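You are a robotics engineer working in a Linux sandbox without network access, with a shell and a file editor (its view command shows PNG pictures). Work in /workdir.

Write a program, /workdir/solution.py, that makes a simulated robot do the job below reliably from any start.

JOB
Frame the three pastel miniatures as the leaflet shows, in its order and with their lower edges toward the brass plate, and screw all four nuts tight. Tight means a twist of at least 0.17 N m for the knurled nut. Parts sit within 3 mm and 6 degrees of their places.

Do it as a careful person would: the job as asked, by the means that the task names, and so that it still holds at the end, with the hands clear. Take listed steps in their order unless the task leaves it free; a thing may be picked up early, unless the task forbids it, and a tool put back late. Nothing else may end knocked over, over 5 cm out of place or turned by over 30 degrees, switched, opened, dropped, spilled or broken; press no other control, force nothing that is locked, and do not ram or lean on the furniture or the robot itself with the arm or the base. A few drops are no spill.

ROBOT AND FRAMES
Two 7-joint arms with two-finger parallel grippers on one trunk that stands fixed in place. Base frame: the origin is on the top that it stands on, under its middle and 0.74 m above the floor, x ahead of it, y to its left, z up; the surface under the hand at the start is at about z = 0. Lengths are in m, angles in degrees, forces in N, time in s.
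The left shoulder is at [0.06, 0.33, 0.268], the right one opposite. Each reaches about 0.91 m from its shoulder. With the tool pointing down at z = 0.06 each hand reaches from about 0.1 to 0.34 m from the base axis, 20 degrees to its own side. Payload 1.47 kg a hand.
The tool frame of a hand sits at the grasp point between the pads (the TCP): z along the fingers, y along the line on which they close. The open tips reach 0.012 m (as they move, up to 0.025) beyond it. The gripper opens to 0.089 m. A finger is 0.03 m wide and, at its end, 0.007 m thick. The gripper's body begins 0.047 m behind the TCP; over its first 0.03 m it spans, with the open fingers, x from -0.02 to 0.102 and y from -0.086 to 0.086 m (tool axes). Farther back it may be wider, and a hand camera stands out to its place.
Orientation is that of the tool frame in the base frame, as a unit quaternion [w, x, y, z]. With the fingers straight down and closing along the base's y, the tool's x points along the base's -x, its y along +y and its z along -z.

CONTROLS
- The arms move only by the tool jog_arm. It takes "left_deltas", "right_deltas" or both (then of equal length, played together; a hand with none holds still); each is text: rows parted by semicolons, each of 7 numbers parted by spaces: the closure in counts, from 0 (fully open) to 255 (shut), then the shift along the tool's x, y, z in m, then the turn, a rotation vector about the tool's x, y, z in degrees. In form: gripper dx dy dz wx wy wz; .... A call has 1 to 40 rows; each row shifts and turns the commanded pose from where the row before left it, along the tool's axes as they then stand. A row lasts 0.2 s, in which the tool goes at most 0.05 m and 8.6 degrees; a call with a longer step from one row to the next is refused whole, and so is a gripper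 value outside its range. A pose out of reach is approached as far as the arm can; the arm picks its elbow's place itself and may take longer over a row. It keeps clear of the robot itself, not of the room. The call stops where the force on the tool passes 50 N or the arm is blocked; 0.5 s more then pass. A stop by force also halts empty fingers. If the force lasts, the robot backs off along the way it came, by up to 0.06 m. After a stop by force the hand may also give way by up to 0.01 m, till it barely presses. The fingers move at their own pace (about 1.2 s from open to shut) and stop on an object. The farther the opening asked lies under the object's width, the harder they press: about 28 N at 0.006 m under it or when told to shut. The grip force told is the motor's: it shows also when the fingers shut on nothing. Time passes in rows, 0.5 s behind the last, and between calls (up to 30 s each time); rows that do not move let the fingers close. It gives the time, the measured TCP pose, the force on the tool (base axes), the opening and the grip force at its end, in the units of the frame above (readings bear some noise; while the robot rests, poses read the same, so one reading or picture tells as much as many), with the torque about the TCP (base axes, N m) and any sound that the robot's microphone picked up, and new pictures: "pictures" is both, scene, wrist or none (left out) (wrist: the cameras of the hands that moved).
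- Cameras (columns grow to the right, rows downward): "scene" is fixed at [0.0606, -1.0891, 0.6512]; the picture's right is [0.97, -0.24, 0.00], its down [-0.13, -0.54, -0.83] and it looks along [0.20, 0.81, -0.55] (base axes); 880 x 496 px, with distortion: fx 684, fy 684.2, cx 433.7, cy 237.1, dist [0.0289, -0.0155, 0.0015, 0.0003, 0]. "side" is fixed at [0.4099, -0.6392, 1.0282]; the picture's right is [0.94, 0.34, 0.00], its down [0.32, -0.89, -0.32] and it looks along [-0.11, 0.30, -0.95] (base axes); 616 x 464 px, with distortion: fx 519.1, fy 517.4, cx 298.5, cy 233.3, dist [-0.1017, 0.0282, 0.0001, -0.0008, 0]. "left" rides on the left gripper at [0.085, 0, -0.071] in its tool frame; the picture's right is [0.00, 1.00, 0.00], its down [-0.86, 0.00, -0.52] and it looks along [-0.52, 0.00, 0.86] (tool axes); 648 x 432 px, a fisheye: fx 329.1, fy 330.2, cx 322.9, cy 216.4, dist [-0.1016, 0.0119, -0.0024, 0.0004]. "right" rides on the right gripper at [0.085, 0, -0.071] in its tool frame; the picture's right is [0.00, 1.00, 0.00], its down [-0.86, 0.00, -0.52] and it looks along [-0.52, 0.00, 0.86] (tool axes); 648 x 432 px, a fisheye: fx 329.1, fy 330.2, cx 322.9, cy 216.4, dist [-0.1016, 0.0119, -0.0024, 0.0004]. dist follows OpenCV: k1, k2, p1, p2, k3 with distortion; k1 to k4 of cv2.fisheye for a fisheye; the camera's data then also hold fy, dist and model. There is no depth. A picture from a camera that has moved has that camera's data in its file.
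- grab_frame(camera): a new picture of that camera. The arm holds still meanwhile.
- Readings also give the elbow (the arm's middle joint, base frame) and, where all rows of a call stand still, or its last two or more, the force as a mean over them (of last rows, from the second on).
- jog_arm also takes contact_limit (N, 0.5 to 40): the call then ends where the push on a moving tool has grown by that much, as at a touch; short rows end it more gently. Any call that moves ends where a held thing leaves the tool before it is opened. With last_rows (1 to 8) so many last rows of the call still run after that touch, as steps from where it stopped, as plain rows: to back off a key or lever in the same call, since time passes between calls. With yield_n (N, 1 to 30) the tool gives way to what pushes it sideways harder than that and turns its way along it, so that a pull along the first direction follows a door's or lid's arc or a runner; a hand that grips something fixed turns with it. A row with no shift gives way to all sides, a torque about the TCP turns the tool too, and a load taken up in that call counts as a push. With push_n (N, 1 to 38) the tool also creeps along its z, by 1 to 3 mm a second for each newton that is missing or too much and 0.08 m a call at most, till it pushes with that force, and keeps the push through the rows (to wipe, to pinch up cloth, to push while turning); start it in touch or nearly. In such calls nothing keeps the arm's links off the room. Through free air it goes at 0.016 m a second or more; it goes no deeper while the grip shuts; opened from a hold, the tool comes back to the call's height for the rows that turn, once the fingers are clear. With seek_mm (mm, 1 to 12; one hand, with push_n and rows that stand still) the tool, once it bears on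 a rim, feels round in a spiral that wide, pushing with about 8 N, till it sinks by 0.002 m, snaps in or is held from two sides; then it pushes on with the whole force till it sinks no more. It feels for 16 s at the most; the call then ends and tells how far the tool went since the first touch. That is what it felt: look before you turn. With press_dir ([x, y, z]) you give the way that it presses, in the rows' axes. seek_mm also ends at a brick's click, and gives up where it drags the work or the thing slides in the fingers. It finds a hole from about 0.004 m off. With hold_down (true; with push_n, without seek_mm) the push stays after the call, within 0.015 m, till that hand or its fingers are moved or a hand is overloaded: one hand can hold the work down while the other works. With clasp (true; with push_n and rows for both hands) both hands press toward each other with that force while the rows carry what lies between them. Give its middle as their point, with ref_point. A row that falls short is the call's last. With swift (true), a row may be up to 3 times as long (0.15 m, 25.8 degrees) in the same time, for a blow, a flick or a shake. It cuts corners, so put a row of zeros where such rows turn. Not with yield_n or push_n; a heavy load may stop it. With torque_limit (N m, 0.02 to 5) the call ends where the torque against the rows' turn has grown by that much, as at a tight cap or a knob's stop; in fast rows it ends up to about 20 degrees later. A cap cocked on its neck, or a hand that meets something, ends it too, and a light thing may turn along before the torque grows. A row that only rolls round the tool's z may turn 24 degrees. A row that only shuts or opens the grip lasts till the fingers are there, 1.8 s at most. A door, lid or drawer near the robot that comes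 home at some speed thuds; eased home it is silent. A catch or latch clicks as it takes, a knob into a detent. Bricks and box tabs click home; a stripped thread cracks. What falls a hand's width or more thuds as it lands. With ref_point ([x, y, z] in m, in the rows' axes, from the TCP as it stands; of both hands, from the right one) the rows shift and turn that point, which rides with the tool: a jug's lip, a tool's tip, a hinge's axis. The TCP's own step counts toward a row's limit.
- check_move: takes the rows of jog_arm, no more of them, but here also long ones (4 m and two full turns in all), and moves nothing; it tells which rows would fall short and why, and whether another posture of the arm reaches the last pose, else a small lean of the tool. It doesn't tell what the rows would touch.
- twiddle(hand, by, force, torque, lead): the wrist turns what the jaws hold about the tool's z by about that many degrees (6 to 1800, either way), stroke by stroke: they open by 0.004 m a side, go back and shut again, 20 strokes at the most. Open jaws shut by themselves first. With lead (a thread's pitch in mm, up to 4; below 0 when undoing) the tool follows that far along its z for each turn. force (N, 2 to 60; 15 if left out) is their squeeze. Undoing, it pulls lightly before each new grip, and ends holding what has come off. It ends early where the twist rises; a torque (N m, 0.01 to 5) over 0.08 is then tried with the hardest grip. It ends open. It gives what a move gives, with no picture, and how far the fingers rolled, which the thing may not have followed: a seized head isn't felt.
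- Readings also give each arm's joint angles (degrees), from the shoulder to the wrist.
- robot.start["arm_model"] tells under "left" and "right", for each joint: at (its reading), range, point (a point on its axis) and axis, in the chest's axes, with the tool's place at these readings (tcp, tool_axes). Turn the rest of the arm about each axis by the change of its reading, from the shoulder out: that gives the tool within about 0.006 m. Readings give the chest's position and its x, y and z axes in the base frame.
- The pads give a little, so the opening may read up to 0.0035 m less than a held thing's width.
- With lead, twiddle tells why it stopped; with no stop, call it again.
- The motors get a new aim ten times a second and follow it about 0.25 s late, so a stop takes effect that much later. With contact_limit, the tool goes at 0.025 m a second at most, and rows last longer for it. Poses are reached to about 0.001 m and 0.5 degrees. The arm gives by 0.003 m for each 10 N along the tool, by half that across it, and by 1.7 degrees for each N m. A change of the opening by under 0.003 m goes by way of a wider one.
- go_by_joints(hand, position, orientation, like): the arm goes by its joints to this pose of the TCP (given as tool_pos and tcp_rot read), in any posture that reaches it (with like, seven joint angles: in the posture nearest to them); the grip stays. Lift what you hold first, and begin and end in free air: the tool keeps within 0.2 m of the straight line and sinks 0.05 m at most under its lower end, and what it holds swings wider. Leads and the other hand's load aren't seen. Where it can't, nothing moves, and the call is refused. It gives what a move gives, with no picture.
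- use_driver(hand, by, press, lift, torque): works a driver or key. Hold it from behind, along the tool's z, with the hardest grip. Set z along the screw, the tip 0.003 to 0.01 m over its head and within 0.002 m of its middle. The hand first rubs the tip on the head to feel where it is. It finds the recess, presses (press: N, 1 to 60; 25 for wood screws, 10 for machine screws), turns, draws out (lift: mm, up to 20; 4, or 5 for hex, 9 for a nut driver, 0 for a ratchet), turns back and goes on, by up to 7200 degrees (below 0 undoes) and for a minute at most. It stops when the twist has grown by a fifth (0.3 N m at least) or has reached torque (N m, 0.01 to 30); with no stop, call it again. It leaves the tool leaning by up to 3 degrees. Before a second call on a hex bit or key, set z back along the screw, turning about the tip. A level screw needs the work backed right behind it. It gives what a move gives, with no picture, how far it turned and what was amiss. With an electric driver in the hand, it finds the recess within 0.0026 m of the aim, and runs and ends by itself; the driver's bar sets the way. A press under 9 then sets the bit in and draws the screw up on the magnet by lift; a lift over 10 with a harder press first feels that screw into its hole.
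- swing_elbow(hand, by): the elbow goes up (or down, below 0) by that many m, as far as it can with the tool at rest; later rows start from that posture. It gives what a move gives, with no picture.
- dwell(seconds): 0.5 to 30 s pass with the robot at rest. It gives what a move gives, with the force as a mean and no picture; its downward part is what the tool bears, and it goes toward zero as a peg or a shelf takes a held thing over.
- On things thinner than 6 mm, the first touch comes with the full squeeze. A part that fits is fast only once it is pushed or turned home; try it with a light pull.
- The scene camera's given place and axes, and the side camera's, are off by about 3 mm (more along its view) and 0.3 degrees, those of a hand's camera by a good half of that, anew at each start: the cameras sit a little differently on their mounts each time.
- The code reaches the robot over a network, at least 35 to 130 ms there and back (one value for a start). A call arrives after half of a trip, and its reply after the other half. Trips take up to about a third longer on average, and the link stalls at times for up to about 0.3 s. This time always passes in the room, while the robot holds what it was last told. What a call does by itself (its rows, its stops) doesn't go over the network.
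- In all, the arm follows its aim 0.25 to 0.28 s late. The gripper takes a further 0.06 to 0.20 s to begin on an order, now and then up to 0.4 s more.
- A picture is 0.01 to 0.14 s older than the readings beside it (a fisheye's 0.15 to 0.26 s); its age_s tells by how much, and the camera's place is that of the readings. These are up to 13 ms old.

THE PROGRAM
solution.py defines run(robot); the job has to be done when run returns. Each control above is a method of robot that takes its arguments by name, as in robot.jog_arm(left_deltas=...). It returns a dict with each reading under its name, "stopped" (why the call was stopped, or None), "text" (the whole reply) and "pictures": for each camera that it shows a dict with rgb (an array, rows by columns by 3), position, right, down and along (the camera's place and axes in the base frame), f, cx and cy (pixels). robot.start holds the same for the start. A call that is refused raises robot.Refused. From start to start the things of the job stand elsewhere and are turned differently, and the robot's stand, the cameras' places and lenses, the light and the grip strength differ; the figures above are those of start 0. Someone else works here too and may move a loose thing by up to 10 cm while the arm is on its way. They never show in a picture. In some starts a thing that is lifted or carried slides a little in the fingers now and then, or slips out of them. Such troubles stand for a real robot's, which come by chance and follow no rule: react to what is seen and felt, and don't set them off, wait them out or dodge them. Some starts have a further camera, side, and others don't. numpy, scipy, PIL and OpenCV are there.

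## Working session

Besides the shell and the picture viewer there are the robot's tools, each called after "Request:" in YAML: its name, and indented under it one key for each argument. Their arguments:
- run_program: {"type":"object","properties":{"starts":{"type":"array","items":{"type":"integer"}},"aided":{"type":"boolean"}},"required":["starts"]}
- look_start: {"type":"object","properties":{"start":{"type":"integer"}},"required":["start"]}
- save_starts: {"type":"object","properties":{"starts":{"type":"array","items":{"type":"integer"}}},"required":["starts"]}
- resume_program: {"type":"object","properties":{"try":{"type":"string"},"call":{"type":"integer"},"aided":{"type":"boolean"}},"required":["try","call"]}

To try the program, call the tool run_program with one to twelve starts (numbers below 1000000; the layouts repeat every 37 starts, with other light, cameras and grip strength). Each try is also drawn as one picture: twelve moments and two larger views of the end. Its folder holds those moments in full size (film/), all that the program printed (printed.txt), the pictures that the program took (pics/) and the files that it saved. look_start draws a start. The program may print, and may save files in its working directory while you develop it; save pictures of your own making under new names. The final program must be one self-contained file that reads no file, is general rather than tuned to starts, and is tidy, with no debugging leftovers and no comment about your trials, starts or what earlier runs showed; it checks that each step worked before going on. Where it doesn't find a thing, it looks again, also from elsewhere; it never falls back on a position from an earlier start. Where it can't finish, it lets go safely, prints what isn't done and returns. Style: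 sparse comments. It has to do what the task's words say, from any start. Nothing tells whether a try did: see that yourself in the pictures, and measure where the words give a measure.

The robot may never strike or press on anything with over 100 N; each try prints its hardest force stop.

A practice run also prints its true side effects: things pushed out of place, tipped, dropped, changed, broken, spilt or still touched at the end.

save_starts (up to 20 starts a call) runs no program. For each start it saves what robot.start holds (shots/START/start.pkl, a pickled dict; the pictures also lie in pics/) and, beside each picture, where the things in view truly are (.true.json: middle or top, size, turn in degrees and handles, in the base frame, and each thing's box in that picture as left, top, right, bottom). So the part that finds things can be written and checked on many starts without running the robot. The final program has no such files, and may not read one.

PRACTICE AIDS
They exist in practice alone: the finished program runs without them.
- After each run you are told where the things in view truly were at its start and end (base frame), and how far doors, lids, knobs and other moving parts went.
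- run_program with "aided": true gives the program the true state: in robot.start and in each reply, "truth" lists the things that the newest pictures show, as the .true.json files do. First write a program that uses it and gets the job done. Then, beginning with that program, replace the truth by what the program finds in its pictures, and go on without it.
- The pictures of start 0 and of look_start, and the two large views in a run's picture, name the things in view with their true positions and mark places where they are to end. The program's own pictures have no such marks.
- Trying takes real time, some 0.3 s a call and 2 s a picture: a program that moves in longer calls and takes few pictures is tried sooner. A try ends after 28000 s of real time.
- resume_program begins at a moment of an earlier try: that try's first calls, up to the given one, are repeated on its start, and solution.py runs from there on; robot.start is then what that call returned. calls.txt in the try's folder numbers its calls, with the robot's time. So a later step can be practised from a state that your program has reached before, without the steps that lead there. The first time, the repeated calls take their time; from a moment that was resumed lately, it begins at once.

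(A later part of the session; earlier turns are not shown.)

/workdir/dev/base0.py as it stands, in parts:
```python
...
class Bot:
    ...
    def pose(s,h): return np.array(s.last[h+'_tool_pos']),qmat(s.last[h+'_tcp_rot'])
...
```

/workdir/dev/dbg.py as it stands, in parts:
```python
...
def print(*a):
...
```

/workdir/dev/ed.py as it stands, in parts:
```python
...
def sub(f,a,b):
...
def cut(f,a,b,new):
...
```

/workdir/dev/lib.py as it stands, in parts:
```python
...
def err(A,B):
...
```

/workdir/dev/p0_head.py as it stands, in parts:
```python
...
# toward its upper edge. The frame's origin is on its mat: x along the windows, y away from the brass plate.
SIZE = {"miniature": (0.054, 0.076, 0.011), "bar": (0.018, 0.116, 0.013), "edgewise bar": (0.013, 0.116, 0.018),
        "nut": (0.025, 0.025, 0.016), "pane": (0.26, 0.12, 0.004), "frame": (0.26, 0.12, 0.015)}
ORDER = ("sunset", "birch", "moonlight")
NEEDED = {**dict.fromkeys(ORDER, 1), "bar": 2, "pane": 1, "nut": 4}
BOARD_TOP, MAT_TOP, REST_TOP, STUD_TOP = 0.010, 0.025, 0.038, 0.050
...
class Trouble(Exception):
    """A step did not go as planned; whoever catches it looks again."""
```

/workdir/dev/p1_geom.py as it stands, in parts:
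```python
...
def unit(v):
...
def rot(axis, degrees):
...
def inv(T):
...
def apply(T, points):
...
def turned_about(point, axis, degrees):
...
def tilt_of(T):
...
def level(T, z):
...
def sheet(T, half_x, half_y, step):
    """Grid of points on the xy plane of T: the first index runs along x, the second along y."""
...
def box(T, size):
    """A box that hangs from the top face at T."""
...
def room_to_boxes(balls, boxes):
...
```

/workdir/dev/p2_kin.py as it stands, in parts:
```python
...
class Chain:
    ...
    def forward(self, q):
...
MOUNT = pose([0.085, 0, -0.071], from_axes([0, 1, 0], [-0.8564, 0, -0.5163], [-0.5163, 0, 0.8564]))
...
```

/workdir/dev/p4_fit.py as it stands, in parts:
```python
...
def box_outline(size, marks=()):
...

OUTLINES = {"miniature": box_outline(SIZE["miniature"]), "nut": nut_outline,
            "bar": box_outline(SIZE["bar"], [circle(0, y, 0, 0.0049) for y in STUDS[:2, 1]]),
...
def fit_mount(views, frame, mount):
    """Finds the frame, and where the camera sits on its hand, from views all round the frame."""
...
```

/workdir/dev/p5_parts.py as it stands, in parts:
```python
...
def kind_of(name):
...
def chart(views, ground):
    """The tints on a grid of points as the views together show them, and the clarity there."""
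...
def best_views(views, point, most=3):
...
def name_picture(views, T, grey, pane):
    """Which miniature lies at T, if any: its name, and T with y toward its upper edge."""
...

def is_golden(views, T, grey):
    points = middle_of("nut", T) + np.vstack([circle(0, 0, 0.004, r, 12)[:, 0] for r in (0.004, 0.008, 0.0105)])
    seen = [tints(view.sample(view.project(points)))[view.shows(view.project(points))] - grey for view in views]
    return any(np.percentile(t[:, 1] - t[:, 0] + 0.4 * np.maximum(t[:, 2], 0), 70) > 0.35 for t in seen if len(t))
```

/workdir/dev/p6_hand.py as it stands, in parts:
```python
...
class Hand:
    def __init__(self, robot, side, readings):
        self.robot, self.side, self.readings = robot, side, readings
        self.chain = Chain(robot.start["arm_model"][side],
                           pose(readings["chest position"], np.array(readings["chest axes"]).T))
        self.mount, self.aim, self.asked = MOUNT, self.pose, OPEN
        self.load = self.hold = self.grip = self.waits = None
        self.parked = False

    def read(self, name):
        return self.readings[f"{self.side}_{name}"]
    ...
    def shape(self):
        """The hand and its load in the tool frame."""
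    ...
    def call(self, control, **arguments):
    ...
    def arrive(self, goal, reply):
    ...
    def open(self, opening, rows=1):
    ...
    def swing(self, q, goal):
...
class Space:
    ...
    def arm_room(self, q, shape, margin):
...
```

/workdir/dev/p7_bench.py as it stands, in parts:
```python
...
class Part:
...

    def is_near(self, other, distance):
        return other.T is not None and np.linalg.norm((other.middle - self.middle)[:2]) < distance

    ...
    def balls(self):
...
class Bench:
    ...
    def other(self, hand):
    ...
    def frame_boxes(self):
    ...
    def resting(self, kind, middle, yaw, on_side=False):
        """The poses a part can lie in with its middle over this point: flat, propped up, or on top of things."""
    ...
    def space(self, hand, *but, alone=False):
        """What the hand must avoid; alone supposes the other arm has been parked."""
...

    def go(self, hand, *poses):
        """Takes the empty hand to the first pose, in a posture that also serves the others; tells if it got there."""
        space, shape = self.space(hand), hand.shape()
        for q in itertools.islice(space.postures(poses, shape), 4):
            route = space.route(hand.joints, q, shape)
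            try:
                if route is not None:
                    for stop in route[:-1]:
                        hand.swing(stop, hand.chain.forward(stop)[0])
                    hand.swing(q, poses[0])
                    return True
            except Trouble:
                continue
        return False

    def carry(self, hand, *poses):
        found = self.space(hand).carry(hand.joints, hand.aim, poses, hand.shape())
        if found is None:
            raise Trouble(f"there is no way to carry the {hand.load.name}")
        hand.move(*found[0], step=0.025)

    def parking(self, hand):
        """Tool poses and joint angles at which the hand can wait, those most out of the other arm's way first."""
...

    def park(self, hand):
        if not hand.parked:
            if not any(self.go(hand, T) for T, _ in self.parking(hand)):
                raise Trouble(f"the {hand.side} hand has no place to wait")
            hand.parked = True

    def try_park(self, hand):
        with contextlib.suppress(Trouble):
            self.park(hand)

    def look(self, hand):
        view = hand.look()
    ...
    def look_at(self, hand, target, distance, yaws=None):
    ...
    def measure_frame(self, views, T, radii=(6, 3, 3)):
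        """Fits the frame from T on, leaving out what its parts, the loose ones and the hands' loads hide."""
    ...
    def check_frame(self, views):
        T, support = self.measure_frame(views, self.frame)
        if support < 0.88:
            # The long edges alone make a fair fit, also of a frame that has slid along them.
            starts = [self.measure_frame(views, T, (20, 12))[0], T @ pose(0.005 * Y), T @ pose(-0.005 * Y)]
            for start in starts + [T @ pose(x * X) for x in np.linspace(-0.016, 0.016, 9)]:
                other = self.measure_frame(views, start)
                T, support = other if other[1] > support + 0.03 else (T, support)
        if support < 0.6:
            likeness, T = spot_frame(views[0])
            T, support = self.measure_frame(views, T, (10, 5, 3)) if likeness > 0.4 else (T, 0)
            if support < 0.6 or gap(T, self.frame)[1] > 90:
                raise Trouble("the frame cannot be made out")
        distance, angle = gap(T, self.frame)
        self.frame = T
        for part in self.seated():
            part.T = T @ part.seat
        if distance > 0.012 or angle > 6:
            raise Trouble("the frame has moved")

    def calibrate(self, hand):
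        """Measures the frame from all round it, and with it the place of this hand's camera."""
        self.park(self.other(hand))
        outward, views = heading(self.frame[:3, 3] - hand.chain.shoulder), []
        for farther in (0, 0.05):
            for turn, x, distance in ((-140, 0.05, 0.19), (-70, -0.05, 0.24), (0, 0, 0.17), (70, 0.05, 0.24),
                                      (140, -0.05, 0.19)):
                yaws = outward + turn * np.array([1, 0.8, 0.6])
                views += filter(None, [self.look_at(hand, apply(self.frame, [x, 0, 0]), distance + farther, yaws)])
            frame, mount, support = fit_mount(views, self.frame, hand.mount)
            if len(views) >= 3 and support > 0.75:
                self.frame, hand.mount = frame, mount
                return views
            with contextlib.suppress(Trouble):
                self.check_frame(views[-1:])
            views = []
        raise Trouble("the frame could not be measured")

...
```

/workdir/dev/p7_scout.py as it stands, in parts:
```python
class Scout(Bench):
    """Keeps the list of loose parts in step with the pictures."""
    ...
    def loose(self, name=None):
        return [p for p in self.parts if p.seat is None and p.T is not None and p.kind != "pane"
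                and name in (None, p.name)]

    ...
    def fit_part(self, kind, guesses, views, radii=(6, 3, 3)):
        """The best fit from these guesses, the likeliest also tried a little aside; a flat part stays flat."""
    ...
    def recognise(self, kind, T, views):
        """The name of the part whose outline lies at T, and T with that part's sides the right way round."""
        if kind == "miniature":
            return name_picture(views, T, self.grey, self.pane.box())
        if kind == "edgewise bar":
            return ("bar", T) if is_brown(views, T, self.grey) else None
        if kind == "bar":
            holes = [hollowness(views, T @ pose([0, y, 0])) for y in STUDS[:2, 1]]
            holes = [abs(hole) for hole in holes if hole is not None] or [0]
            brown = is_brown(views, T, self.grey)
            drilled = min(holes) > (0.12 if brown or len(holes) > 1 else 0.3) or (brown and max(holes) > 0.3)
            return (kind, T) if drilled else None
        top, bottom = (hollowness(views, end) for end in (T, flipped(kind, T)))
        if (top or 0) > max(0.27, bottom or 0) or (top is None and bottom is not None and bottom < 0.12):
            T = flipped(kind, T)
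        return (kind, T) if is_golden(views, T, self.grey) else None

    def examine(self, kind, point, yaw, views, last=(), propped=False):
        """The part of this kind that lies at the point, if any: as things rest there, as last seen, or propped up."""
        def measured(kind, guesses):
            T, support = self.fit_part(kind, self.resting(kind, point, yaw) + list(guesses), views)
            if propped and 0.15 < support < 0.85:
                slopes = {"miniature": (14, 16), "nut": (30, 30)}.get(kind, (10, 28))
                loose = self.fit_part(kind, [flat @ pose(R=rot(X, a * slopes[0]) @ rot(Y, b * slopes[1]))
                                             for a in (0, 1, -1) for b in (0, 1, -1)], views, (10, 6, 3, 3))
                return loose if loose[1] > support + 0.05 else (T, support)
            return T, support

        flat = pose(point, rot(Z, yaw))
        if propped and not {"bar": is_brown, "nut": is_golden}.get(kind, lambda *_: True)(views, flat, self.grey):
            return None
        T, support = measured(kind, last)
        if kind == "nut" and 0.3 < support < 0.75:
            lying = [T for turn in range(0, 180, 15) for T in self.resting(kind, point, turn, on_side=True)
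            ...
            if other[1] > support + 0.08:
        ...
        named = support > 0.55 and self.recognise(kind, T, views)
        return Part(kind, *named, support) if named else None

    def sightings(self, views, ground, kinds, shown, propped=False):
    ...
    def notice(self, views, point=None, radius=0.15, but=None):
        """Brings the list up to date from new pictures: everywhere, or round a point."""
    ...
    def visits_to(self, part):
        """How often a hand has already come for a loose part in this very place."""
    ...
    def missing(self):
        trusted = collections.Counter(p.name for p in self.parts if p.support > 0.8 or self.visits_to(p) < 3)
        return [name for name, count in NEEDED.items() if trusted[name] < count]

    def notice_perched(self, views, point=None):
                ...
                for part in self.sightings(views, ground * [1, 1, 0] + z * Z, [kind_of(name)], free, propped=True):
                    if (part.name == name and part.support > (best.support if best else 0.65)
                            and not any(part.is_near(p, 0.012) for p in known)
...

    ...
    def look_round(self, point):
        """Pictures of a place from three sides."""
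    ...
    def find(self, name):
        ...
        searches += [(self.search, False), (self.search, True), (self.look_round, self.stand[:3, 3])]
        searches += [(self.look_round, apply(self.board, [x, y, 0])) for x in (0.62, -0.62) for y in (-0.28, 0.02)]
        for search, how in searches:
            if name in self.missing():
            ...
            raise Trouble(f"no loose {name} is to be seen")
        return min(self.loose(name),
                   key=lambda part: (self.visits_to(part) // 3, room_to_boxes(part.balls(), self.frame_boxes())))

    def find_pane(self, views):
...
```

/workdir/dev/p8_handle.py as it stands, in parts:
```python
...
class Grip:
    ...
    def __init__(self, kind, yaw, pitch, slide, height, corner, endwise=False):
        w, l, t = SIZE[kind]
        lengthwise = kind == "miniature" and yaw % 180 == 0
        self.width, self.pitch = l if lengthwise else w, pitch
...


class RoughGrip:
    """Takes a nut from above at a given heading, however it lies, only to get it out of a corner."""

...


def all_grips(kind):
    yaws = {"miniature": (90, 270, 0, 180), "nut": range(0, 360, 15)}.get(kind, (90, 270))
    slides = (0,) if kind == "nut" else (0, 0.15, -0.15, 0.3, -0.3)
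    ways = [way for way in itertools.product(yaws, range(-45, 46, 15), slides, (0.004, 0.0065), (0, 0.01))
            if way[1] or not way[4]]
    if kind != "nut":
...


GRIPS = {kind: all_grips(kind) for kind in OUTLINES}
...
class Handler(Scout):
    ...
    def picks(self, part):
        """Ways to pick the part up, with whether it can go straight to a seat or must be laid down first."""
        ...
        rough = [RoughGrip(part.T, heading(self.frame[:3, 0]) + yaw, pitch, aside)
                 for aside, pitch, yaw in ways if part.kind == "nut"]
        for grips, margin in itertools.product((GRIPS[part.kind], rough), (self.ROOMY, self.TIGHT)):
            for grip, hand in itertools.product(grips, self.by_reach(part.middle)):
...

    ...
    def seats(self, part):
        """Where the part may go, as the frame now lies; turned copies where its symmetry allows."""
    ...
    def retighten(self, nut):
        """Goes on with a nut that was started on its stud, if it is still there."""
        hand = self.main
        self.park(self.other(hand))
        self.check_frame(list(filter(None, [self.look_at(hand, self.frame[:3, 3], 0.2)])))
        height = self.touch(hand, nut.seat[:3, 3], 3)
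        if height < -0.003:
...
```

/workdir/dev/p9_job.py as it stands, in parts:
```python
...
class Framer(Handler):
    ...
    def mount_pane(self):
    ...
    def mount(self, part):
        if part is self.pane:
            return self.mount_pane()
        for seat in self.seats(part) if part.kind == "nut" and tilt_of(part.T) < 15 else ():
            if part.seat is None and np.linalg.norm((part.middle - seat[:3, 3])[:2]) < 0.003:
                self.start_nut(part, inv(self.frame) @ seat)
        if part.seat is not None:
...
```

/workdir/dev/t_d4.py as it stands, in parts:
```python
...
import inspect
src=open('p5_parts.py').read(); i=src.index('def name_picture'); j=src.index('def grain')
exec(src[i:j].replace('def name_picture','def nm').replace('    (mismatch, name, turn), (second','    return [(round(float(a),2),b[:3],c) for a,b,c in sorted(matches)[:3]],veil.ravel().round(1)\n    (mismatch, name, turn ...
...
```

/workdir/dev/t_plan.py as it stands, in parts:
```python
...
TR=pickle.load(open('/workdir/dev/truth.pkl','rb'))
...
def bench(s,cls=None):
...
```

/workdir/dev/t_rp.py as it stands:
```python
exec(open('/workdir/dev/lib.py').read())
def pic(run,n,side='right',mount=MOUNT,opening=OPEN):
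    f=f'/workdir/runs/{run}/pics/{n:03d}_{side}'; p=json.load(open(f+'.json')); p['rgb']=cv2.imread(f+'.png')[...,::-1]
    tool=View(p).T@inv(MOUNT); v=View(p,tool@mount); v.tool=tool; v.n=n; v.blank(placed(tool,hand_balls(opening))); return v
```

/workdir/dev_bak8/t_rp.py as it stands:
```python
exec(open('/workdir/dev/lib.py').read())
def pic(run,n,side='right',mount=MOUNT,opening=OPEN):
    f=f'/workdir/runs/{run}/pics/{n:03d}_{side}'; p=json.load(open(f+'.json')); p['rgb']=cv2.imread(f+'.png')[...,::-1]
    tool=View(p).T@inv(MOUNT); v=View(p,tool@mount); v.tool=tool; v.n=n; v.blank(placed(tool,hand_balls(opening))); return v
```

```bash
cd /workdir && ls runs/047_start237788/pics/*.json | tail -9 | while read f; do echo $f $(cut -c1-150 $f); done; cat dev/t_jam.py; cat dev/t_drop.py | head -40; ls runs/04[0-6]*/state_*.pkl | awk -F/ '{print $2}' | uniq -c; python3 - <<'E'
print([(s,s%37) for s in (237788,246918)])
E
```

```text
runs/047_start237788/pics/255_right.json {"position": [0.5872, -0.7614, 0.195], "right": [-0.9881, -0.1538, -0.0016], "down": [-0.1323, 0.8451, 0.5181], "along": [-0.0784, 0.5121, -0.8554], "
runs/047_start237788/pics/258_right.json {"position": [0.7125, -0.6444, 0.1943], "right": [-0.9249, -0.3802, -0.0011], "down": [-0.3255, 0.7906, 0.5186], "along": [-0.1963, 0.48, -0.8551], "f
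runs/047_start237788/pics/261_right.json {"position": [0.8089, -0.5039, 0.1994], "right": [-0.809, -0.5691, -0.1471], "down": [-0.5779, 0.7242, 0.3763], "along": [-0.1076, 0.3894, -0.9148], "
runs/047_start237788/pics/266_right.json {"position": [0.2966, 0.0122, 0.2119], "right": [0.5553, -0.8316, 0.0032], "down": [-0.7136, -0.4745, 0.5154], "along": [-0.4271, -0.2886, -0.857], "f
runs/047_start237788/pics/269_right.json {"position": [0.2577, -0.1339, 0.2118], "right": [-0.8279, -0.5608, -0.0044], "down": [-0.4829, 0.7089, 0.5141], "along": [-0.2852, 0.4278, -0.8576],
runs/047_start237788/pics/272_right.json {"position": [0.401, -0.0949, 0.2118], "right": [-0.4457, -0.8951, -0.0026], "down": [-0.7671, 0.3804, 0.5166], "along": [-0.4615, 0.2323, -0.8562], "
runs/047_start237788/pics/276_right.json {"position": [0.7211, -0.8126, 0.2128], "right": [-0.4579, -0.8849, 0.0849], "down": [-0.887, 0.4612, 0.0233], "along": [-0.0596, -0.0646, -0.9961], "
runs/047_start237788/pics/286_left.json {"position": [-0.0532, 0.0895, 0.2072], "right": [-0.1604, -0.9552, -0.2485], "down": [-0.8981, 0.0368, 0.4384], "along": [-0.4096, 0.2935, -0.8638],
runs/047_start237788/pics/289_left.json {"position": [-0.1713, 0.0078, 0.2068], "right": [-0.9826, 0.1858, 0.0014], "down": [0.1595, 0.8396, 0.5193], "along": [0.0954, 0.5105, -0.8546], "f":
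exec(open('/workdir/dev/t_plan.py').read().split("if __name__")[0])
kind,seed,n=sys.argv[1],int(sys.argv[2]),int(sys.argv[3]); rng=np.random.default_rng(seed); tally=collections.Counter()
for it in range(n):
    s=int(rng.choice([0,1,5,7,4,33])); b=bench(s,Framer)
    part=[p for p in b.parts if p.kind==kind.split()[-1]][-1]
    for p in b.parts:
        if p is not part and (p.kind=='miniature' or (p.kind=='bar' and kind!='miniature')): p.T=b.seats(p)[0]; p.seat=inv(b.frame)@p.T
    if kind=='nut': b.pane.T=b.frame@PANE_SEAT; b.pane.seat=PANE_SEAT
    b.parts=[p for p in b.parts if p is part or p.seat is not None or p.kind=='pane']
    w,l,t=SIZE[kind]; side=rng.choice(4,p=[.35,.15,.25,.25] if kind=='nut' else [.15,.15,.35,.35]); out=[-Y,Y,X,-X][side]; along=np.cross(Z,out)
    if kind=='nut':
        how=rng.choice(['flat','side','side','over']); yaw=rng.uniform(0,360)
        R=rot(Z,yaw)@{'flat':np.eye(3),'side':rot(Y,90),'over':rot(Y,180)}[how]; pts=np.vstack(NUT_RIMS)[:,0]+t/2*Z
    else:
        yaw=heading(along)+90+rng.normal(0,5); how='%.0f'%wrapped(yaw-heading(along)-90); R=rot(Z,yaw); pts=np.array(list(itertools.product((w/2,-w/2),(l/2,-l/2),(t/2,-t/2)))); part.kind=kind
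    P=pts@R.T; gapm=rng.choice([0,0.001,0.004]); half=np.array([0.13,0.06,0])
    c=out*(abs(out@half)+gapm-(P@out).min())+along*rng.uniform(-1,1)*abs(along@half)*(1 if kind=='nut' else 0.4); c[2]=BOARD_TOP-MAT_TOP-P[:,2].min()
    part.T=b.frame@pose(c,R)@pose(t/2*Z)
    if room_to_boxes(part.balls(),b.fixtures()[4:5])<0: continue
    t0=time.time(); r=next(b.picks(part),None)
    res='NONE' if r is None else 'direct' if r[1] else type(r[0].grip).__name__
    if r is None and hasattr(b,'shoves'): sh=next(b.shoves(part),None); res='shove' if sh else 'NONE'; how+=' '+str(sh and (inv(b.frame)@sh[2]-inv(b.frame)@sh[1])[:2,3].round(3))
    tally[res]+=1
    print(s,how,['front','back','right','left'][side],'yaw %.0f gap %.0f'%(yaw,gapm*1000),(1000*c[:2]).round(),res,r and '%.0f'%tilt_of(r[0].grasp@pose(R=rot(X,180))),'%.0fs'%(time.time()-t0),flush=True)
print(tally)
exec(open('/workdir/dev/lib.py').read())
def case(run,idx,name,drop=True):
    R=records(run); r=R[idx[0]]; b=bench(r); views=[mkview(R[i]) for i in idx]; t=time.time()
    b.parts=[p for p in b.parts if p.T is not None]
    pt=np.mean([v.eye for v in views],0)*[1,1,0]+0.02*Z
    b.notice(views,pt,0.2); m=b.missing(); b.notice_perched(views,pt)
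    print(run,idx,m,b.missing(),'%.0fs'%(time.time()-t),[(p.kind[0],vs_truth(p,r)) for p in b.loose(name)])
case('028_start27',(47,48,49),'moonlight')
     14 040_start100
     13 040_start107
     19 040_start115
     34 040_start163
     18 040_start95
     14 040_start97
     14 041_start100
     49 042_start97
     23 043_start102
     29 043_start104
     18 043_start105
     23 043_start108
     31 043_start96
     22 043_start99
     12 046_start38
     16 046_start60
     16 046_start69
     14 046_start72
[(237788, 26), (246918, 17)]
```

Request:
save_starts:
  starts: [237788]

```text
shots/237788: start.pkl, pics/000_scene.true.json, pics/000_right.true.json, pics/000_left.true.json, pics/000_side.true.json
```

```bash
cd /workdir && sed -n 1,45p dev/t_plan.py; cat dev/jams.py; cat dev/sum.sh; cat dev/aid.py | head -40
```

```text
exec(open('/workdir/dev/lib.py').read())
TR=pickle.load(open('/workdir/dev/truth.pkl','rb'))
class Rb:
    Refused=Exception
def truth_pose(b,t):
    n=t['name'].split()[0]; name={'spacer':'bar','knurled':'nut'}.get(n,n); kind=kind_of(name); c=np.array(t['centre']); h=SIZE[kind][2]
    if t['tilt']>80:
        R=rot(Z,t['yaw'])@rot(X,90); R=R if R[:,2]@b.board[:3,1]<0 else R@rot(X,180); return name,pose(c+R[:,2]*h/2,R)
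    H=b.resting(kind,c,t['yaw'])
    return name,min(H,key=lambda T:abs(tilt_of(T)-t['tilt'])+1000*abs((T[:3,3]-T[:3,2]*h/2)[2]-c[2]))
def bench(s,cls=None):
    r=Rb(); r.start=pickle.load(open(f'/workdir/shots/{s}/start.pkl','rb')); b=(cls or Handler)(r)
    t=[t for t in TR[s] if 'back' in t['name']][0]; b.frame=pose([*t['centre'][:2],MAT_TOP],rot(Z,t['yaw'])); b.board=level(b.frame,0)
    t=[t for t in TR[s] if t['name']=='leaflet'][0]; b.leaflet=pose([*t['centre'][:2],0],rot(Z,t['yaw']))@pose([0,-0.0955,0.006])
    b.pane.T=b.stand
    for t in TR[s]:
        if t['name'].split()[0] in ORDER+('spacer','knurled'):
            name,T=truth_pose(b,t); b.parts.append(Part(kind_of(name),name,T)); b.parts[-1].t=t
    return b
if __name__=='__main__':
  for s in [int(a) for a in sys.argv[1:]] or range(37):
    b=bench(s,Framer); o=[]; t0=time.time()
    for kind in ('miniature','bar','nut'):
        if kind=='nut':
            try: h,g,T,_=next(b.pane_plans()); o.append('pane:%s%d/%d/%.0f'%(h.side[0],90-heading(g.R[:,2]),gap(T,b.parts[0].T)[1]+.5,1000*g.T[0,3]))
            except Trouble: o.append('pane:NONE')
        if kind=='nut': b.parts[0].T=b.frame@pose([0,0,0.017]); b.parts[0].seat=pose([0,0,0.017])
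        for p in [p for p in b.parts if p.kind==kind]:
            dt=abs(tilt_of(p.T)-p.t['tilt']); dz=(p.T[:3,3]-p.T[:3,2]*SIZE[kind][2]/2)[2]-p.t['centre'][2]
            if dt>3 or abs(dz)>0.0015: o.append('[rest %s %.0f/%d %.1f]'%(p.name,tilt_of(p.T),p.t['tilt'],dz*1000))
            seats=b.seats(p); r=next(b.picks(p),None)
            if r is None: o.append(p.name+':NONE')
            elif not r[1] or getattr(r[0].grip,'cost',99)>0.5 or len(r[0].exits)>1: o.append('%s:%s%s%.1f%s p%d'%(p.name[:3],r[0].hand.side[0],'' if r[1] else 'S',getattr(r[0].grip,'cost',99),'x' if len(r[0].exits)>1 else '',getattr(r[0].grip,'pitch',999)))
            p.T=seats[0]; p.seat=inv(b.frame)@p.T
    print(s,'%.1fs'%(time.time()-t0),[round(heading(b.parking(h)[0][0][:3,0])) for h in b.hands],' '.join(o),flush=True)

def jam(b, part, side, along, lean):
    """lays the part near the frame's edge and pushes it against it"""
    out = [-Y, Y, X, -X][side]; w, l, t = SIZE[part.kind]; half = abs(out @ [0.13, 0.06, 0])
    c = out * (half + (0.045 if part.kind == 'nut' else 0.04)) + np.cross(Z, out) * along
    if lean:
        G0 = GRIPS['nut']; GRIPS['nut'] = [g for g in G0 if abs(g.pitch) == 45]
    try: h, _ = b.take(part)
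    finally:
        if lean: GRIPS['nut'] = G0
    yaws = range(0, 360, 15) if part.kind == 'nut' else (heading(out), heading(out) + 180)
    goals = [b.frame @ pose([*c[:2], BOARD_TOP - MAT_TOP + t], rot(Z, yaw)) for yaw in yaws]
    if lean:
        ax = h.grip.T[:3, 1]; goals = [T @ raised(turned_about(-t / 2 * Z, ax, -np.sign(h.grip.pitch) * 90), (w - t) / 2) for T in goals]
        goals.sort(key=lambda T: -abs(T[:3, 2] @ b.frame[:3, :3] @ rot(Z, lean) @ out))
    goal = b.delivery(part, h.hold, h.grip.width, goals, b.space(h), h.joints, b.DROP)
    b.carry(h, b.above(part, goal) @ inv(h.hold), goal @ inv(h.hold)); T = goal @ inv(h.hold)
    h.move(raised(T, 0.012), step=0.025); h.feel(raised(T, -0.002), 3); b.let_go(h, 0.012)
    h.open(b.SHUT)
    for turn in (90, -90):
        s, e = (b.frame @ pose([*(c + out * d)[:2], BOARD_TOP - MAT_TOP + 0.004 + reach(b.SHUT)], downward(heading(out) + turn))
                for d in (w / 2 + 0.016, w / 2 + 0.007 - (abs(c @ out) - half - w / 2) - (0.004 if lean else 0.0005)))
        if b.go(h, raised(s, 0.04), s, e):
            h.feel(s, 4); h.feel(e, 4); h.move(between(h.aim, s, 0.3), raised(s, 0.05), step=0.01); break
    part.T = shifted(part.T, -0.03 * b.frame[:3, :3] @ out); b.recover(part); tell('knurled' if part.kind == 'nut' else 'spacer'); say('JAMMED')


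import os as _os, zlib as _zlib
_rng = np.random.default_rng(_zlib.crc32(_os.getcwd().encode())); _JAMS = {6: 1, 4: 1, 3: 1} if _rng.random() < 0.5 else {7: 1, 4: 1, 2: 1}
_np1 = Framer.next_part
def _jamnext(self, name):
    if _JAMS.pop(len(self.undone()), 0):
        j = (int(_rng.choice([0, 2, 3])), _rng.uniform(-0.02, 0.02), 0) if name == 'bar' else (int(_rng.choice([0, 0, 0, 2])), _rng.uniform(-0.05, 0.05), int(_rng.choice([0, 0, 1, 45, 90])))
        say('JAM', name, j); part = self.find(name)
        try: jam(self, part, *j)
        except Exception: say('JAM FAILED', _tb.format_exc()[-200:]); self.recover(part)
    return _np1(self, name)
Framer.next_part = _jamnext
# sum.sh RUNGLOB [extra pattern]: the story of each run
for d in /workdir/runs/$1; do echo "== $(basename $d) $(grep '^CHECKPOINT' $d/log.txt | awk '$3=="mounted"{printf "%s%s ", substr($4,1,1),$2}') $(grep '^END' $d/log.txt)"; grep -E "^(TROUBLE|CRASH|PRINT Stop|HOOKED False|CHECKPOINT [0-9]+ (trouble|recover)|  gauged [a-z]+ SLID|${2:-zzz})" $d/log.txt | sed 's/CHECKPOINT/  @/; s/TROUBLE in/T/; s/  */ /g' | cut -c1-${W:-150} | head -${N:-14}; done
def truth_pose(b,t):
    n=t['name'].split()[0]; name={'spacer':'bar','knurled':'nut'}.get(n,n); kind=kind_of(name); c=np.array(t['centre']); h=SIZE[kind][2]
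    if t['tilt']>80:
        R=rot(Z,t['yaw'])@rot(X,90); R=R if R[:,2]@b.board[:3,1]<0 else R@rot(X,180)
        return name,pose(c+R[:,2]*h/2,R)
    H=b.resting(kind,c,t['yaw'])
    return name,min(H,key=lambda T:abs(tilt_of(T)-t['tilt'])+1000*abs((T[:3,3]-T[:3,2]*h/2)[2]-c[2]))
def truth_parts(b):
    return [truth_pose(b,t) for t in _TRUTH['now'] if t['name'].split()[0] in ORDER+('spacer','knurled')]
```

```bash
cd /workdir && cat > dev/t_park.py <<'E'
exec(open('/workdir/dev/t_plan.py').read().split("if __name__")[0])
TR[237788]=TR[26]
def _swing(h,q,goal):
    x,y,z,w=Rotation.from_matrix(goal[:3,:3]).as_quat(); h.parked=False; h.aim=goal
    h.readings.update({h.side+'_joint angles':np.degrees(q),h.side+'_tool_pos':goal[:3,3],h.side+'_tcp_rot':[w,x,y,z]})
    if VERB: print('   swing',h.side,goal[:3,3],np.degrees(q).round())
Hand.swing=_swing; Bench.look=lambda s,h:1; Scout.notice=Scout.notice_perched=lambda *a,**k:None
VERB=len(sys.argv)==2
if __name__=='__main__':
  for s in map(int,sys.argv[1:]):
    b=bench(s,Framer)
    for h in b.hands: b.park(h)
    for x in (0.62,-0.62):
        for y in (-0.28,0.02):
            p=apply(b.board,[x,y,0]); t=time.time()
            try:
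                n=len(b.look_round(p))
                for h in b.hands: b.park(h)
                print(s,p,n,'ok %.0fs'%(time.time()-t),flush=True)
            except Trouble as e:
                print(s,p,e,[b.space(h).arm_room(h.joints,h.shape(),0.008) for h in b.hands],flush=True); b=bench(s,Framer)
E
python3 dev/t_park.py 237788; cat > dev/t_back.py <<'E'
exec(open('/workdir/dev/t_rp.py').read())
run='047_start237788'
F0=pose([0.55,-0.228,MAT_TOP],rot(Z,-45))
frame,mount,s=fit_mount([pic(run,n) for n in (34,38,41,45,48)],F0,MOUNT); print(err(frame,F0),s)
b=Framer.__new__(Framer); b.frame=frame; b.board=level(frame,0); b.leaflet=None; b.grey=None; b.pane=Part('pane','pane'); b.pane.T=b.stand; b.parts=[b.pane]; b.visits=[]
b.notice([pic(run,n,mount=mount) for n in (34,38,41,45,48,52,55,59)]); print(b.grey,[(p.name,p.middle) for p in b.parts])
for ns in ((161,164,168),(172,175,178),(182,185,188),(203,206,209)):
    views=[pic(run,n,mount=mount,opening=0.045) for n in ns]
    T,s=b.fit_part('miniature',[pose([0.617,-0.406,0.021],rot(Z,a)) for a in (108,72)],best_views(views,np.array([0.617,-0.406,0.02])),(10,6,3))
    im,clear=chart(views,sheet(T,0.022,0.034,0.0038)); d=(im-b.grey)[clear>1e-6]; print(ns,'%.2f'%s,np.median(d,0),d.std(0),name_picture(views,T,b.grey,b.pane.box()))
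    im,clear=chart(views,sheet(pose([0.5,-0.58,0]),0.022,0.034,0.0038)); d=(im-b.grey)[clear>1e-6]; print('   table',np.median(d,0),d.std(0))
    if len(sys.argv)>1:
        b.parts=[p for p in b.parts if 'over' not in p.name]; b.notice(views,np.array([0.6,-0.35,0.02]),0.2); print([(p.kind,p.name,p.middle,round(p.support,2)) for p in b.parts if 'mini' in p.kind],b.missing())
E
python3 dev/t_back.py
```

```text
   swing left [0.29  0.137 0.26 ] [ 40. -35.   0. 143.  -0.  72.  90.]
   swing right [ 0.156 -0.718  0.298] [-90. -16.  12. 122.   4.  74.  70.]
   swing right [-0.15  -0.694  0.26 ] [-120.  -11.   -0.  123.   -0.   68.   -0.]
   swing right [ 0.221 -0.964  0.23 ] [-76.  25.   1.  88.  -4.  52.  32.]
   swing right [ 0.756 -0.754  0.123] [-32.  61.   3.  53.  -8.  37.  63.]
   swing right [ 0.221 -0.964  0.23 ] [-76.  25.   1.  88.  -4.  52.  32.]
   swing right [-0.15  -0.694  0.26 ] [-120.  -11.   -0.  123.   -0.   68.   -0.]
237788 [ 0.79  -0.864  0.   ] 1 ok 2s
237788 [ 1.003 -0.652  0.   ] 0 ok 2s
   swing right [-0.15  -0.694  0.32 ] [-120.  -12.   -0.  114.   -0.   77.   -0.]
   swing right [ 0.379 -0.626  0.251] [-65. -19.  24. 135.  -3.  49. -42.]
   swing right [ 0.414 -0.118  0.167] [ -9. -25.  48. 156.  -6.  20. -85.]
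   swing right [0.123 0.102 0.135] [  24.    8.   63.  129.  -21.   54. -105.]
   swing right [-0.159  0.09   0.183] [  58.   41.   78.  101.  -36.   87. -125.]
   swing right [-0.159  0.09   0.123] [  60.   45.   73.  106.  -40.   80. -123.]
   swing right [-0.108  0.124  0.139] [  40.   78.  101.  115.  -74.   94. -172.]
   swing right [-0.108  0.124  0.199] [  43.   78.  109.  110.  -72.  103. -172.]
   swing right [ 0.314 -0.139  0.149] [  -5.   46.   85.  136.  -68.  123. -100.]
   swing right [ 0.207 -0.516  0.319] [-52.  15.  62. 161. -65. 144. -28.]
   swing right [ 0.043 -0.535  0.218] [-103.    1.   46.  138.  -29.  111.  -17.]
   swing right [-0.15  -0.694  0.32 ] [-154.  -14.   30.  114.    7.   78.   -6.]
   swing right [-0.15  -0.694  0.26 ] [-153.  -12.   31.  123.    7.   68.   -6.]
237788 [-0.086  0.012  0.   ] 2 ok 14s
   swing right [-0.15  -0.694  0.32 ] [-154.  -14.   30.  114.    7.   78.   -6.]
   swing right [ 0.176 -0.67   0.16 ] [-104.  -15.   27.  142.   18.   57.  -40.]
   swing right [ 0.265 -0.434  0.032] [-54. -16.  25. 170.  28.  35. -73.]
   swing right [ 0.38  -0.186  0.09 ] [ -1. -15.  27. 161.  32.  24. -73.]
   swing right [0.163 0.111 0.174] [ 51. -14.  30. 151.  36.  13. -72.]
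   swing right [0.163 0.111 0.114] [ 57.  -1.  28. 151.  51.  -0. -87.]
   swing right [0.14  0.167 0.139] [ 81.  12.  -0. 117.  -0.  51.  47.]
237788 [0.126 0.225 0.   ] the right hand has no place to wait [np.float64(0.005032311266489769), np.float64(0.005035832387292875)]
[-0.705  0.217  0.     0.    -0.    -0.114] 0.88277555
[-0.016  0.037  4.706] [('pane', array([ 0.317, -0.071,  0.04 ])), ('moonlight', array([ 0.563, -0.578,  0.011])), ('birch', array([ 0.378, -0.475,  0.005])), ('sunset', array([ 0.335, -0.186,  0.015])), ('nut', array([ 0.376, -0.274,  0.018])), ('nut', array([ 0.744, -0.325,  0.018])), ('nut', array([ 0.381, -0.346,  0.018])), ('nut', array([ 0.753, -0.545,  0.018])), ('bar', array([ 0.512, -0.413,  0.016])), ('bar', array([ 0.773, -0.432,  0.017]))]
(161, 164, 168) 0.76 [ 0.23   0.47  -0.178] [0.024 0.028 0.224] None
   table [0.097 0.211 0.442] [0.006 0.008 0.015]
(172, 175, 178) 0.87 [0.2   0.405 0.322] [0.014 0.011 0.087] None
   table [0.098 0.214 0.465] [0.006 0.009 0.012]
(182, 185, 188) 0.00 [nan nan nan] [nan nan nan] None
   table [nan nan nan] [nan nan nan]
(203, 206, 209) 0.91 [0.212 0.455 0.22 ] [0.018 0.016 0.084] None
   table [0.096 0.218 0.266] [0.007 0.01  0.044]
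numpy/_core/fromnumeric.py:3860: RuntimeWarning: Mean of empty slice.
  return _methods._mean(a, axis=axis, dtype=dtype,
numpy/_core/_methods.py:136: RuntimeWarning: invalid value encountered in divide
  ret = um.true_divide(
numpy/_core/_methods.py:222: RuntimeWarning: Degrees of freedom <= 0 for slice
  ret = _var(a, axis=axis, dtype=dtype, out=out, ddof=ddof,
numpy/_core/_methods.py:180: RuntimeWarning: invalid value encountered in divide
  arrmean = um.true_divide(arrmean, div, out=arrmean,
numpy/_core/_methods.py:211: RuntimeWarning: invalid value encountered in divide
  ret = um.true_divide(
```

```bash
cd /workdir && python3 - <<'E'
exec(open('/workdir/dev/ed.py').read())
sub('p0_head.py','''SIZE = {"miniature": (0.054, 0.076, 0.011), "bar": (0.018, 0.116, 0.013), "edgewise bar": (0.013, 0.116, 0.018),
        "nut": (0.025, 0.025, 0.016), "pane": (0.26, 0.12, 0.004), "frame": (0.26, 0.12, 0.015)}
''','''OVERTURNED = "overturned miniature"
SIZE = {"miniature": (0.054, 0.076, 0.011), OVERTURNED: (0.054, 0.076, 0.011),
        "bar": (0.018, 0.116, 0.013), "edgewise bar": (0.013, 0.116, 0.018),
        "nut": (0.025, 0.025, 0.016), "pane": (0.26, 0.12, 0.004), "frame": (0.26, 0.12, 0.015)}
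''')
sub('p4_fit.py','''OUTLINES = {"miniature": box_outline(SIZE["miniature"]), "nut": nut_outline,''','''OUTLINES = {"miniature": box_outline(SIZE["miniature"]), OVERTURNED: box_outline(SIZE[OVERTURNED]), "nut": nut_outline,''')
sub('p5_parts.py','''def is_golden(views, T, grey):''','''def is_bare_wood(views, T, grey):
    image, clear = chart(views, sheet(T, 0.022, 0.034, 0.0038))
    if (clear > 1e-6).mean() < 0.6:
        return False
    low, (red, yellow, light), high = np.percentile(image[clear > 1e-6] - grey, (10, 50, 90), axis=0)
    return red > 0.13 and yellow > 0.28 and light > -0.5 and (high - low)[:2].max() < 0.15


def is_golden(views, T, grey):''')
sub('p7_bench.py','''    def is_near(self, other, distance):''','''    def may_be(self, name):
        return name == self.name or (name in ORDER and self.kind == OVERTURNED)

    def is_near(self, other, distance):''')
# scout
sub('p7_scout.py','''                and name in (None, p.name)]''','''                and (name is None or p.may_be(name))]''')
sub('p7_scout.py','''        if kind == "miniature":
            return name_picture(views, T, self.grey, self.pane.box())
''','''        if kind.endswith("miniature"):
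            if is_bare_wood(views, T, self.grey):
                return OVERTURNED, T
            return name_picture(views, T, self.grey, self.pane.box())
''')
sub('p7_scout.py','''        return Part(kind, *named, support) if named else None
''','''        return Part(kind if "bar" in kind else kind_of(named[0]), *named, support) if named else None
''')
sub('p7_scout.py','''        trusted = collections.Counter(p.name for p in self.parts if p.support > 0.8 or self.visits_to(p) < 3)
        return [name for name, count in NEEDED.items() if trusted[name] < count]
''','''        trusted = [p for p in self.parts if p.support > 0.8 or self.visits_to(p) < 3]
        return [name for name, count in NEEDED.items() if sum(p.may_be(name) for p in trusted) < count]
''')
sub('p7_scout.py','''                    if (part.name == name and part.support >''','''                    if (part.may_be(name) and part.support >''')
sub('p7_scout.py','''        searches += [(self.look_round, apply(self.board, [x, y, 0])) for x in (0.62, -0.62) for y in (-0.28, 0.02)]
''','''        outskirts = apply(self.board, [[x, y, 0] for x in (0.62, -0.62) for y in (-0.28, 0.02)])
        searches += [(self.look_round, point) for point in outskirts if np.linalg.norm(point) > 0.3]
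''')
sub('p7_scout.py','''        return min(self.loose(name),
                   key=lambda part: (self.visits_to(part) // 3, room_to_boxes(part.balls(), self.frame_boxes())))
''','''        return min(self.loose(name), key=lambda part: (self.visits_to(part) // 3, part.name != name,
                                                       room_to_boxes(part.balls(), self.frame_boxes())))
''')
# travel / park
cut('p7_bench.py','''    def go(self, hand, *poses):''','''    def carry(self, hand, *poses):''','''    def travel(self, hand, q, goal):
        """Takes the empty hand to the goal, at these joint angles; tells if it got there."""
        route = self.space(hand).route(hand.joints, q, hand.shape())
        if route is not None:
            with contextlib.suppress(Trouble):
                for stop in route[:-1]:
                    hand.swing(stop, hand.chain.forward(stop)[0])
                hand.swing(q, goal)
                return True
        return False

    def go(self, hand, *poses):
        """Goes to the first pose, in a posture that also serves the others."""
        postures = self.space(hand).postures(poses, hand.shape())
        return any(self.travel(hand, q, poses[0]) for q in itertools.islice(postures, 4))

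''')
cut('p7_bench.py','''    def park(self, hand):''','''    def try_park(self, hand):''','''    def park(self, hand):
        """Takes the hand out of the other one's way; if need be, it first goes back the way it came."""
        trail = hand.trail[-12:]
        while not (hand.parked or any(self.go(hand, T) for T, _ in self.parking(hand))):
            if not trail:
                raise Trouble(f"the {hand.side} hand has no place to wait")
            q = trail.pop()
            self.travel(hand, q, hand.chain.forward(q)[0])
        hand.parked, hand.trail = True, []

''')
sub('p6_hand.py','''        self.parked = False

    def read(self, name):''','''        self.parked, self.trail = False, []

    def read(self, name):''')
sub('p6_hand.py','''        self.parked = False
        self.arrive(goal, self.call("go_by_joints"''','''        self.parked, self.trail = False, self.trail + [self.joints]
        self.arrive(goal, self.call("go_by_joints"''')
# grips
sub('p8_handle.py','''class RoughGrip:''','''class TurningGrip(Grip):
    """Takes an overturned miniature at a slant, to stand it on its far edge so that it topples face up."""

    def __init__(self, slope, yaw, pitch, slide):
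        super().__init__(OVERTURNED, yaw, pitch, slide, 0.0035 + 0.005 * abs(np.sin(np.radians(pitch))), 0.01)
        w, l, t = SIZE[OVERTURNED]
        foot, across = -unit(self.T[:3, 2] * [1, 1, 0]) * (w + l - self.width) / 2 - t * Z, self.T[:3, 1]
        self.lean = turned_about(foot, across, np.sign(pitch) * slope) @ turned_about(-t / 2 * Z, across, 180)


class RoughGrip:''')
sub('p8_handle.py','''def all_grips(kind):
''','''def all_grips(kind):
    if kind == OVERTURNED:
        ways = itertools.product((62, 70), (60, 55, 50, -35), (0, 0.12, 0.24), (90, 270, 0, 180))
        return [TurningGrip(slope, yaw, pitch, -np.sign(pitch) * slide) for slope, pitch, slide, yaw in ways]
''')
sub('p8_handle.py','''        lengthwise = kind == "miniature" and yaw % 180 == 0''','''        lengthwise = kind.endswith("miniature") and yaw % 180 == 0''')
sub('p8_handle.py','''                 for aside, pitch, yaw in ways if part.kind == "nut"]
''','''                 for aside, pitch, yaw in ways if part.kind == "nut"] + GRIPS["miniature"] * (part.kind == OVERTURNED)
''')
# frame looked over before each nut
sub('p8_handle.py','''        hand = self.main
        self.park(self.other(hand))
        self.check_frame(list(filter(None, [self.look_at(hand, self.frame[:3, 3], 0.2)])))
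        height =''','''        hand = self.main
        height =''')
sub('p9_job.py','''            return self.mount_pane()
''','''            return self.mount_pane()
        if part.kind == "nut":
            self.look_over_frame()
''')
sub('p7_bench.py','''    def calibrate(self, hand):''','''    def look_over_frame(self):
        self.park(self.other(self.main))
        view = self.look_at(self.main, self.frame[:3, 3], 0.2)
        if view:
            self.check_frame([view])

    def calibrate(self, hand):''')
cut('p7_bench.py','''            starts = [self.measure_frame(views, T, (20, 12))[0]''','''        if support < 0.6:
            likeness''','''            starts = [self.measure_frame(views, self.frame, (20, 12))[0]]
            starts += [self.frame @ pose(y * Y) for y in (0.005, -0.005)]
            starts += [T @ pose(x * X) for x in np.linspace(-0.016, 0.016, 9)]
            best = max((self.measure_frame(views, start) for start in starts), key=lambda found: found[1])
            T, support = best if best[1] > support + 0.04 else (T, support)
''')
E
cat > dev/t_flip.py <<'E'
exec(open('/workdir/dev/t_plan.py').read().split("if __name__")[0])
seed,n=int(sys.argv[1]),int(sys.argv[2]); rng=np.random.default_rng(seed); tally=collections.Counter()
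for it in range(n):
    s=int(rng.integers(37)); b=bench(s,Framer); k=rng.integers(3)
    part=b.loose(ORDER[k])[0]
    for p in b.parts:
        if p.name in ORDER[:k]: p.T=b.seats(p)[0]; p.seat=inv(b.frame)@p.T
    c=part.middle+rng.uniform()*(b.seats(part)[0][:3,3]-part.middle)+rng.normal(0,0.03,3)*[1,1,0]; b.parts.remove(part)
    T=b.resting(OVERTURNED,c,rng.uniform(0,360))[-1]; part=Part(OVERTURNED,OVERTURNED,T); b.parts.append(part)
    t0=time.time(); r=next(b.picks(part),None)
    res='NONE' if r is None else type(r[0].grip).__name__; tally[res]+=1; g=r and r[0].grip
    print(s,(1000*apply(inv(b.frame),part.middle)).round(),'tilt %.0f'%tilt_of(T),res,r and '%s pitch %d w %.0f slope %.0f out %.0f'%(r[0].hand.side,g.pitch,1000*g.width,180-tilt_of(g.lean),tilt_of(g.lean@g.T@pose(R=rot(X,180)))),'%.0fs'%(time.time()-t0),flush=True)
print(tally)
E
(timeout 240 python3 dev/t_flip.py 1 14 > v/f1.txt 2>&1 &); timeout 240 python3 dev/t_flip.py 0 14; cat v/f1.txt; python3 dev/t_back.py 1 2>&1 | grep -v Warn | grep '^\[\|^('
```

```text
31 [ 154. -219.  -12.] tilt 11 TurningGrip right pitch 60 w 54 slope 62 out 58 1s
18 [ -2. -54.   5.] tilt 0 TurningGrip right pitch 60 w 54 slope 62 out 58 1s
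14 [ 202. -257.  -20.] tilt 0 TurningGrip right pitch -35 w 54 slope 70 out 75 1s
2 [ -35. -123.  -10.] tilt 0 TurningGrip right pitch 60 w 54 slope 62 out 58 1s
9 [-12. -95.  -1.] tilt 11 TurningGrip right pitch 60 w 54 slope 62 out 58 0s
31 [143. -17.  13.] tilt 33 TurningGrip right pitch 60 w 54 slope 62 out 58 1s
15 [-52.   1.  13.] tilt 0 TurningGrip left pitch -35 w 54 slope 62 out 83 8s
26 [  47. -195.   -0.] tilt 18 TurningGrip right pitch -35 w 54 slope 70 out 75 7s
1 [ 18. -29.   5.] tilt 0 TurningGrip left pitch 60 w 54 slope 62 out 58 0s
24 [ -23. -213.  -11.] tilt 13 TurningGrip right pitch 60 w 76 slope 62 out 58 1s
21 [-88. -78.   1.] tilt 14 TurningGrip right pitch 60 w 54 slope 62 out 58 1s
32 [20.  6.  5.] tilt 0 TurningGrip left pitch 60 w 54 slope 62 out 58 0s
15 [37. 48.  5.] tilt 0 TurningGrip left pitch 60 w 54 slope 62 out 58 0s
30 [  40. -124.  -10.] tilt 0 TurningGrip right pitch 60 w 76 slope 70 out 50 8s
Counter({'TurningGrip': 14})
17 [33.  2.  5.] tilt 0 TurningGrip left pitch 60 w 54 slope 62 out 58 0s
10 [   9. -108.  -10.] tilt 0 TurningGrip right pitch 60 w 54 slope 62 out 58 1s
30 [-35. -21.   5.] tilt 0 TurningGrip right pitch 60 w 54 slope 62 out 58 1s
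33 [220. -62.  -4.] tilt 12 TurningGrip right pitch 60 w 54 slope 62 out 58 0s
27 [ 93. -99.  -2.] tilt 17 TurningGrip right pitch 60 w 54 slope 62 out 58 2s
15 [ -45. -242.  -20.] tilt 0 TurningGrip right pitch -35 w 76 slope 70 out 75 5s
15 [129. -80.  10.] tilt 37 TurningGrip right pitch 60 w 54 slope 62 out 58 0s
7 [  61. -175.  -10.] tilt 0 TurningGrip left pitch 60 w 76 slope 70 out 50 7s
2 [-57.  -8.   5.] tilt 0 TurningGrip left pitch -35 w 54 slope 62 out 83 7s
13 [ -94. -178.   -4.] tilt 9 TurningGrip left pitch 60 w 54 slope 62 out 58 1s
22 [-130. -135.   -4.] tilt 12 TurningGrip right pitch 60 w 54 slope 62 out 58 0s
17 [116. -66.   1.] tilt 35 TurningGrip right pitch -35 w 76 slope 70 out 75 1s
12 [ 93. -41.  17.] tilt 30 TurningGrip right pitch 60 w 54 slope 62 out 58 1s
35 [ 26. -31.  13.] tilt 17 TurningGrip left pitch 60 w 76 slope 62 out 58 1s
Counter({'TurningGrip': 14})
[-0.705  0.217  0.     0.    -0.    -0.114] 0.88277555
[-0.016  0.037  4.706] [('pane', array([ 0.317, -0.071,  0.04 ])), ('moonlight', array([ 0.563, -0.578,  0.011])), ('birch', array([ 0.378, -0.475,  0.005])), ('sunset', array([ 0.335, -0.186,  0.015])), ('nut', array([ 0.376, -0.274,  0.018])), ('nut', array([ 0.744, -0.325,  0.018])), ('nut', array([ 0.381, -0.346,  0.018])), ('nut', array([ 0.753, -0.545,  0.018])), ('bar', array([ 0.512, -0.413,  0.016])), ('bar', array([ 0.773, -0.432,  0.017]))]
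(161, 164, 168) 0.76 [ 0.23   0.47  -0.178] [0.024 0.028 0.224] None
[('miniature', 'moonlight', array([ 0.563, -0.578,  0.011]), np.float64(0.86)), ('miniature', 'birch', array([ 0.378, -0.475,  0.005]), np.float64(0.87)), ('miniature', 'sunset', array([ 0.335, -0.186,  0.015]), np.float64(0.98)), ('overturned miniature', 'overturned miniature', array([ 0.617, -0.406,  0.016]), np.float64(0.76))] []
(172, 175, 178) 0.87 [0.2   0.405 0.322] [0.014 0.011 0.087] None
[('miniature', 'moonlight', array([ 0.563, -0.578,  0.011]), np.float64(0.86)), ('miniature', 'birch', array([ 0.378, -0.475,  0.005]), np.float64(0.87)), ('miniature', 'sunset', array([ 0.335, -0.186,  0.015]), np.float64(0.98)), ('overturned miniature', 'overturned miniature', array([ 0.617, -0.407,  0.016]), np.float64(0.86))] []
(182, 185, 188) 0.00 [nan nan nan] [nan nan nan] None
[('miniature', 'moonlight', array([ 0.563, -0.578,  0.011]), np.float64(0.86)), ('miniature', 'birch', array([ 0.378, -0.475,  0.005]), np.float64(0.87))] ['sunset']
(203, 206, 209) 0.91 [0.212 0.455 0.22 ] [0.018 0.016 0.084] None
[('miniature', 'birch', array([ 0.378, -0.475,  0.005]), np.float64(0.87)), ('overturned miniature', 'overturned miniature', array([ 0.617, -0.406,  0.016]), np.float64(0.89))] []
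```

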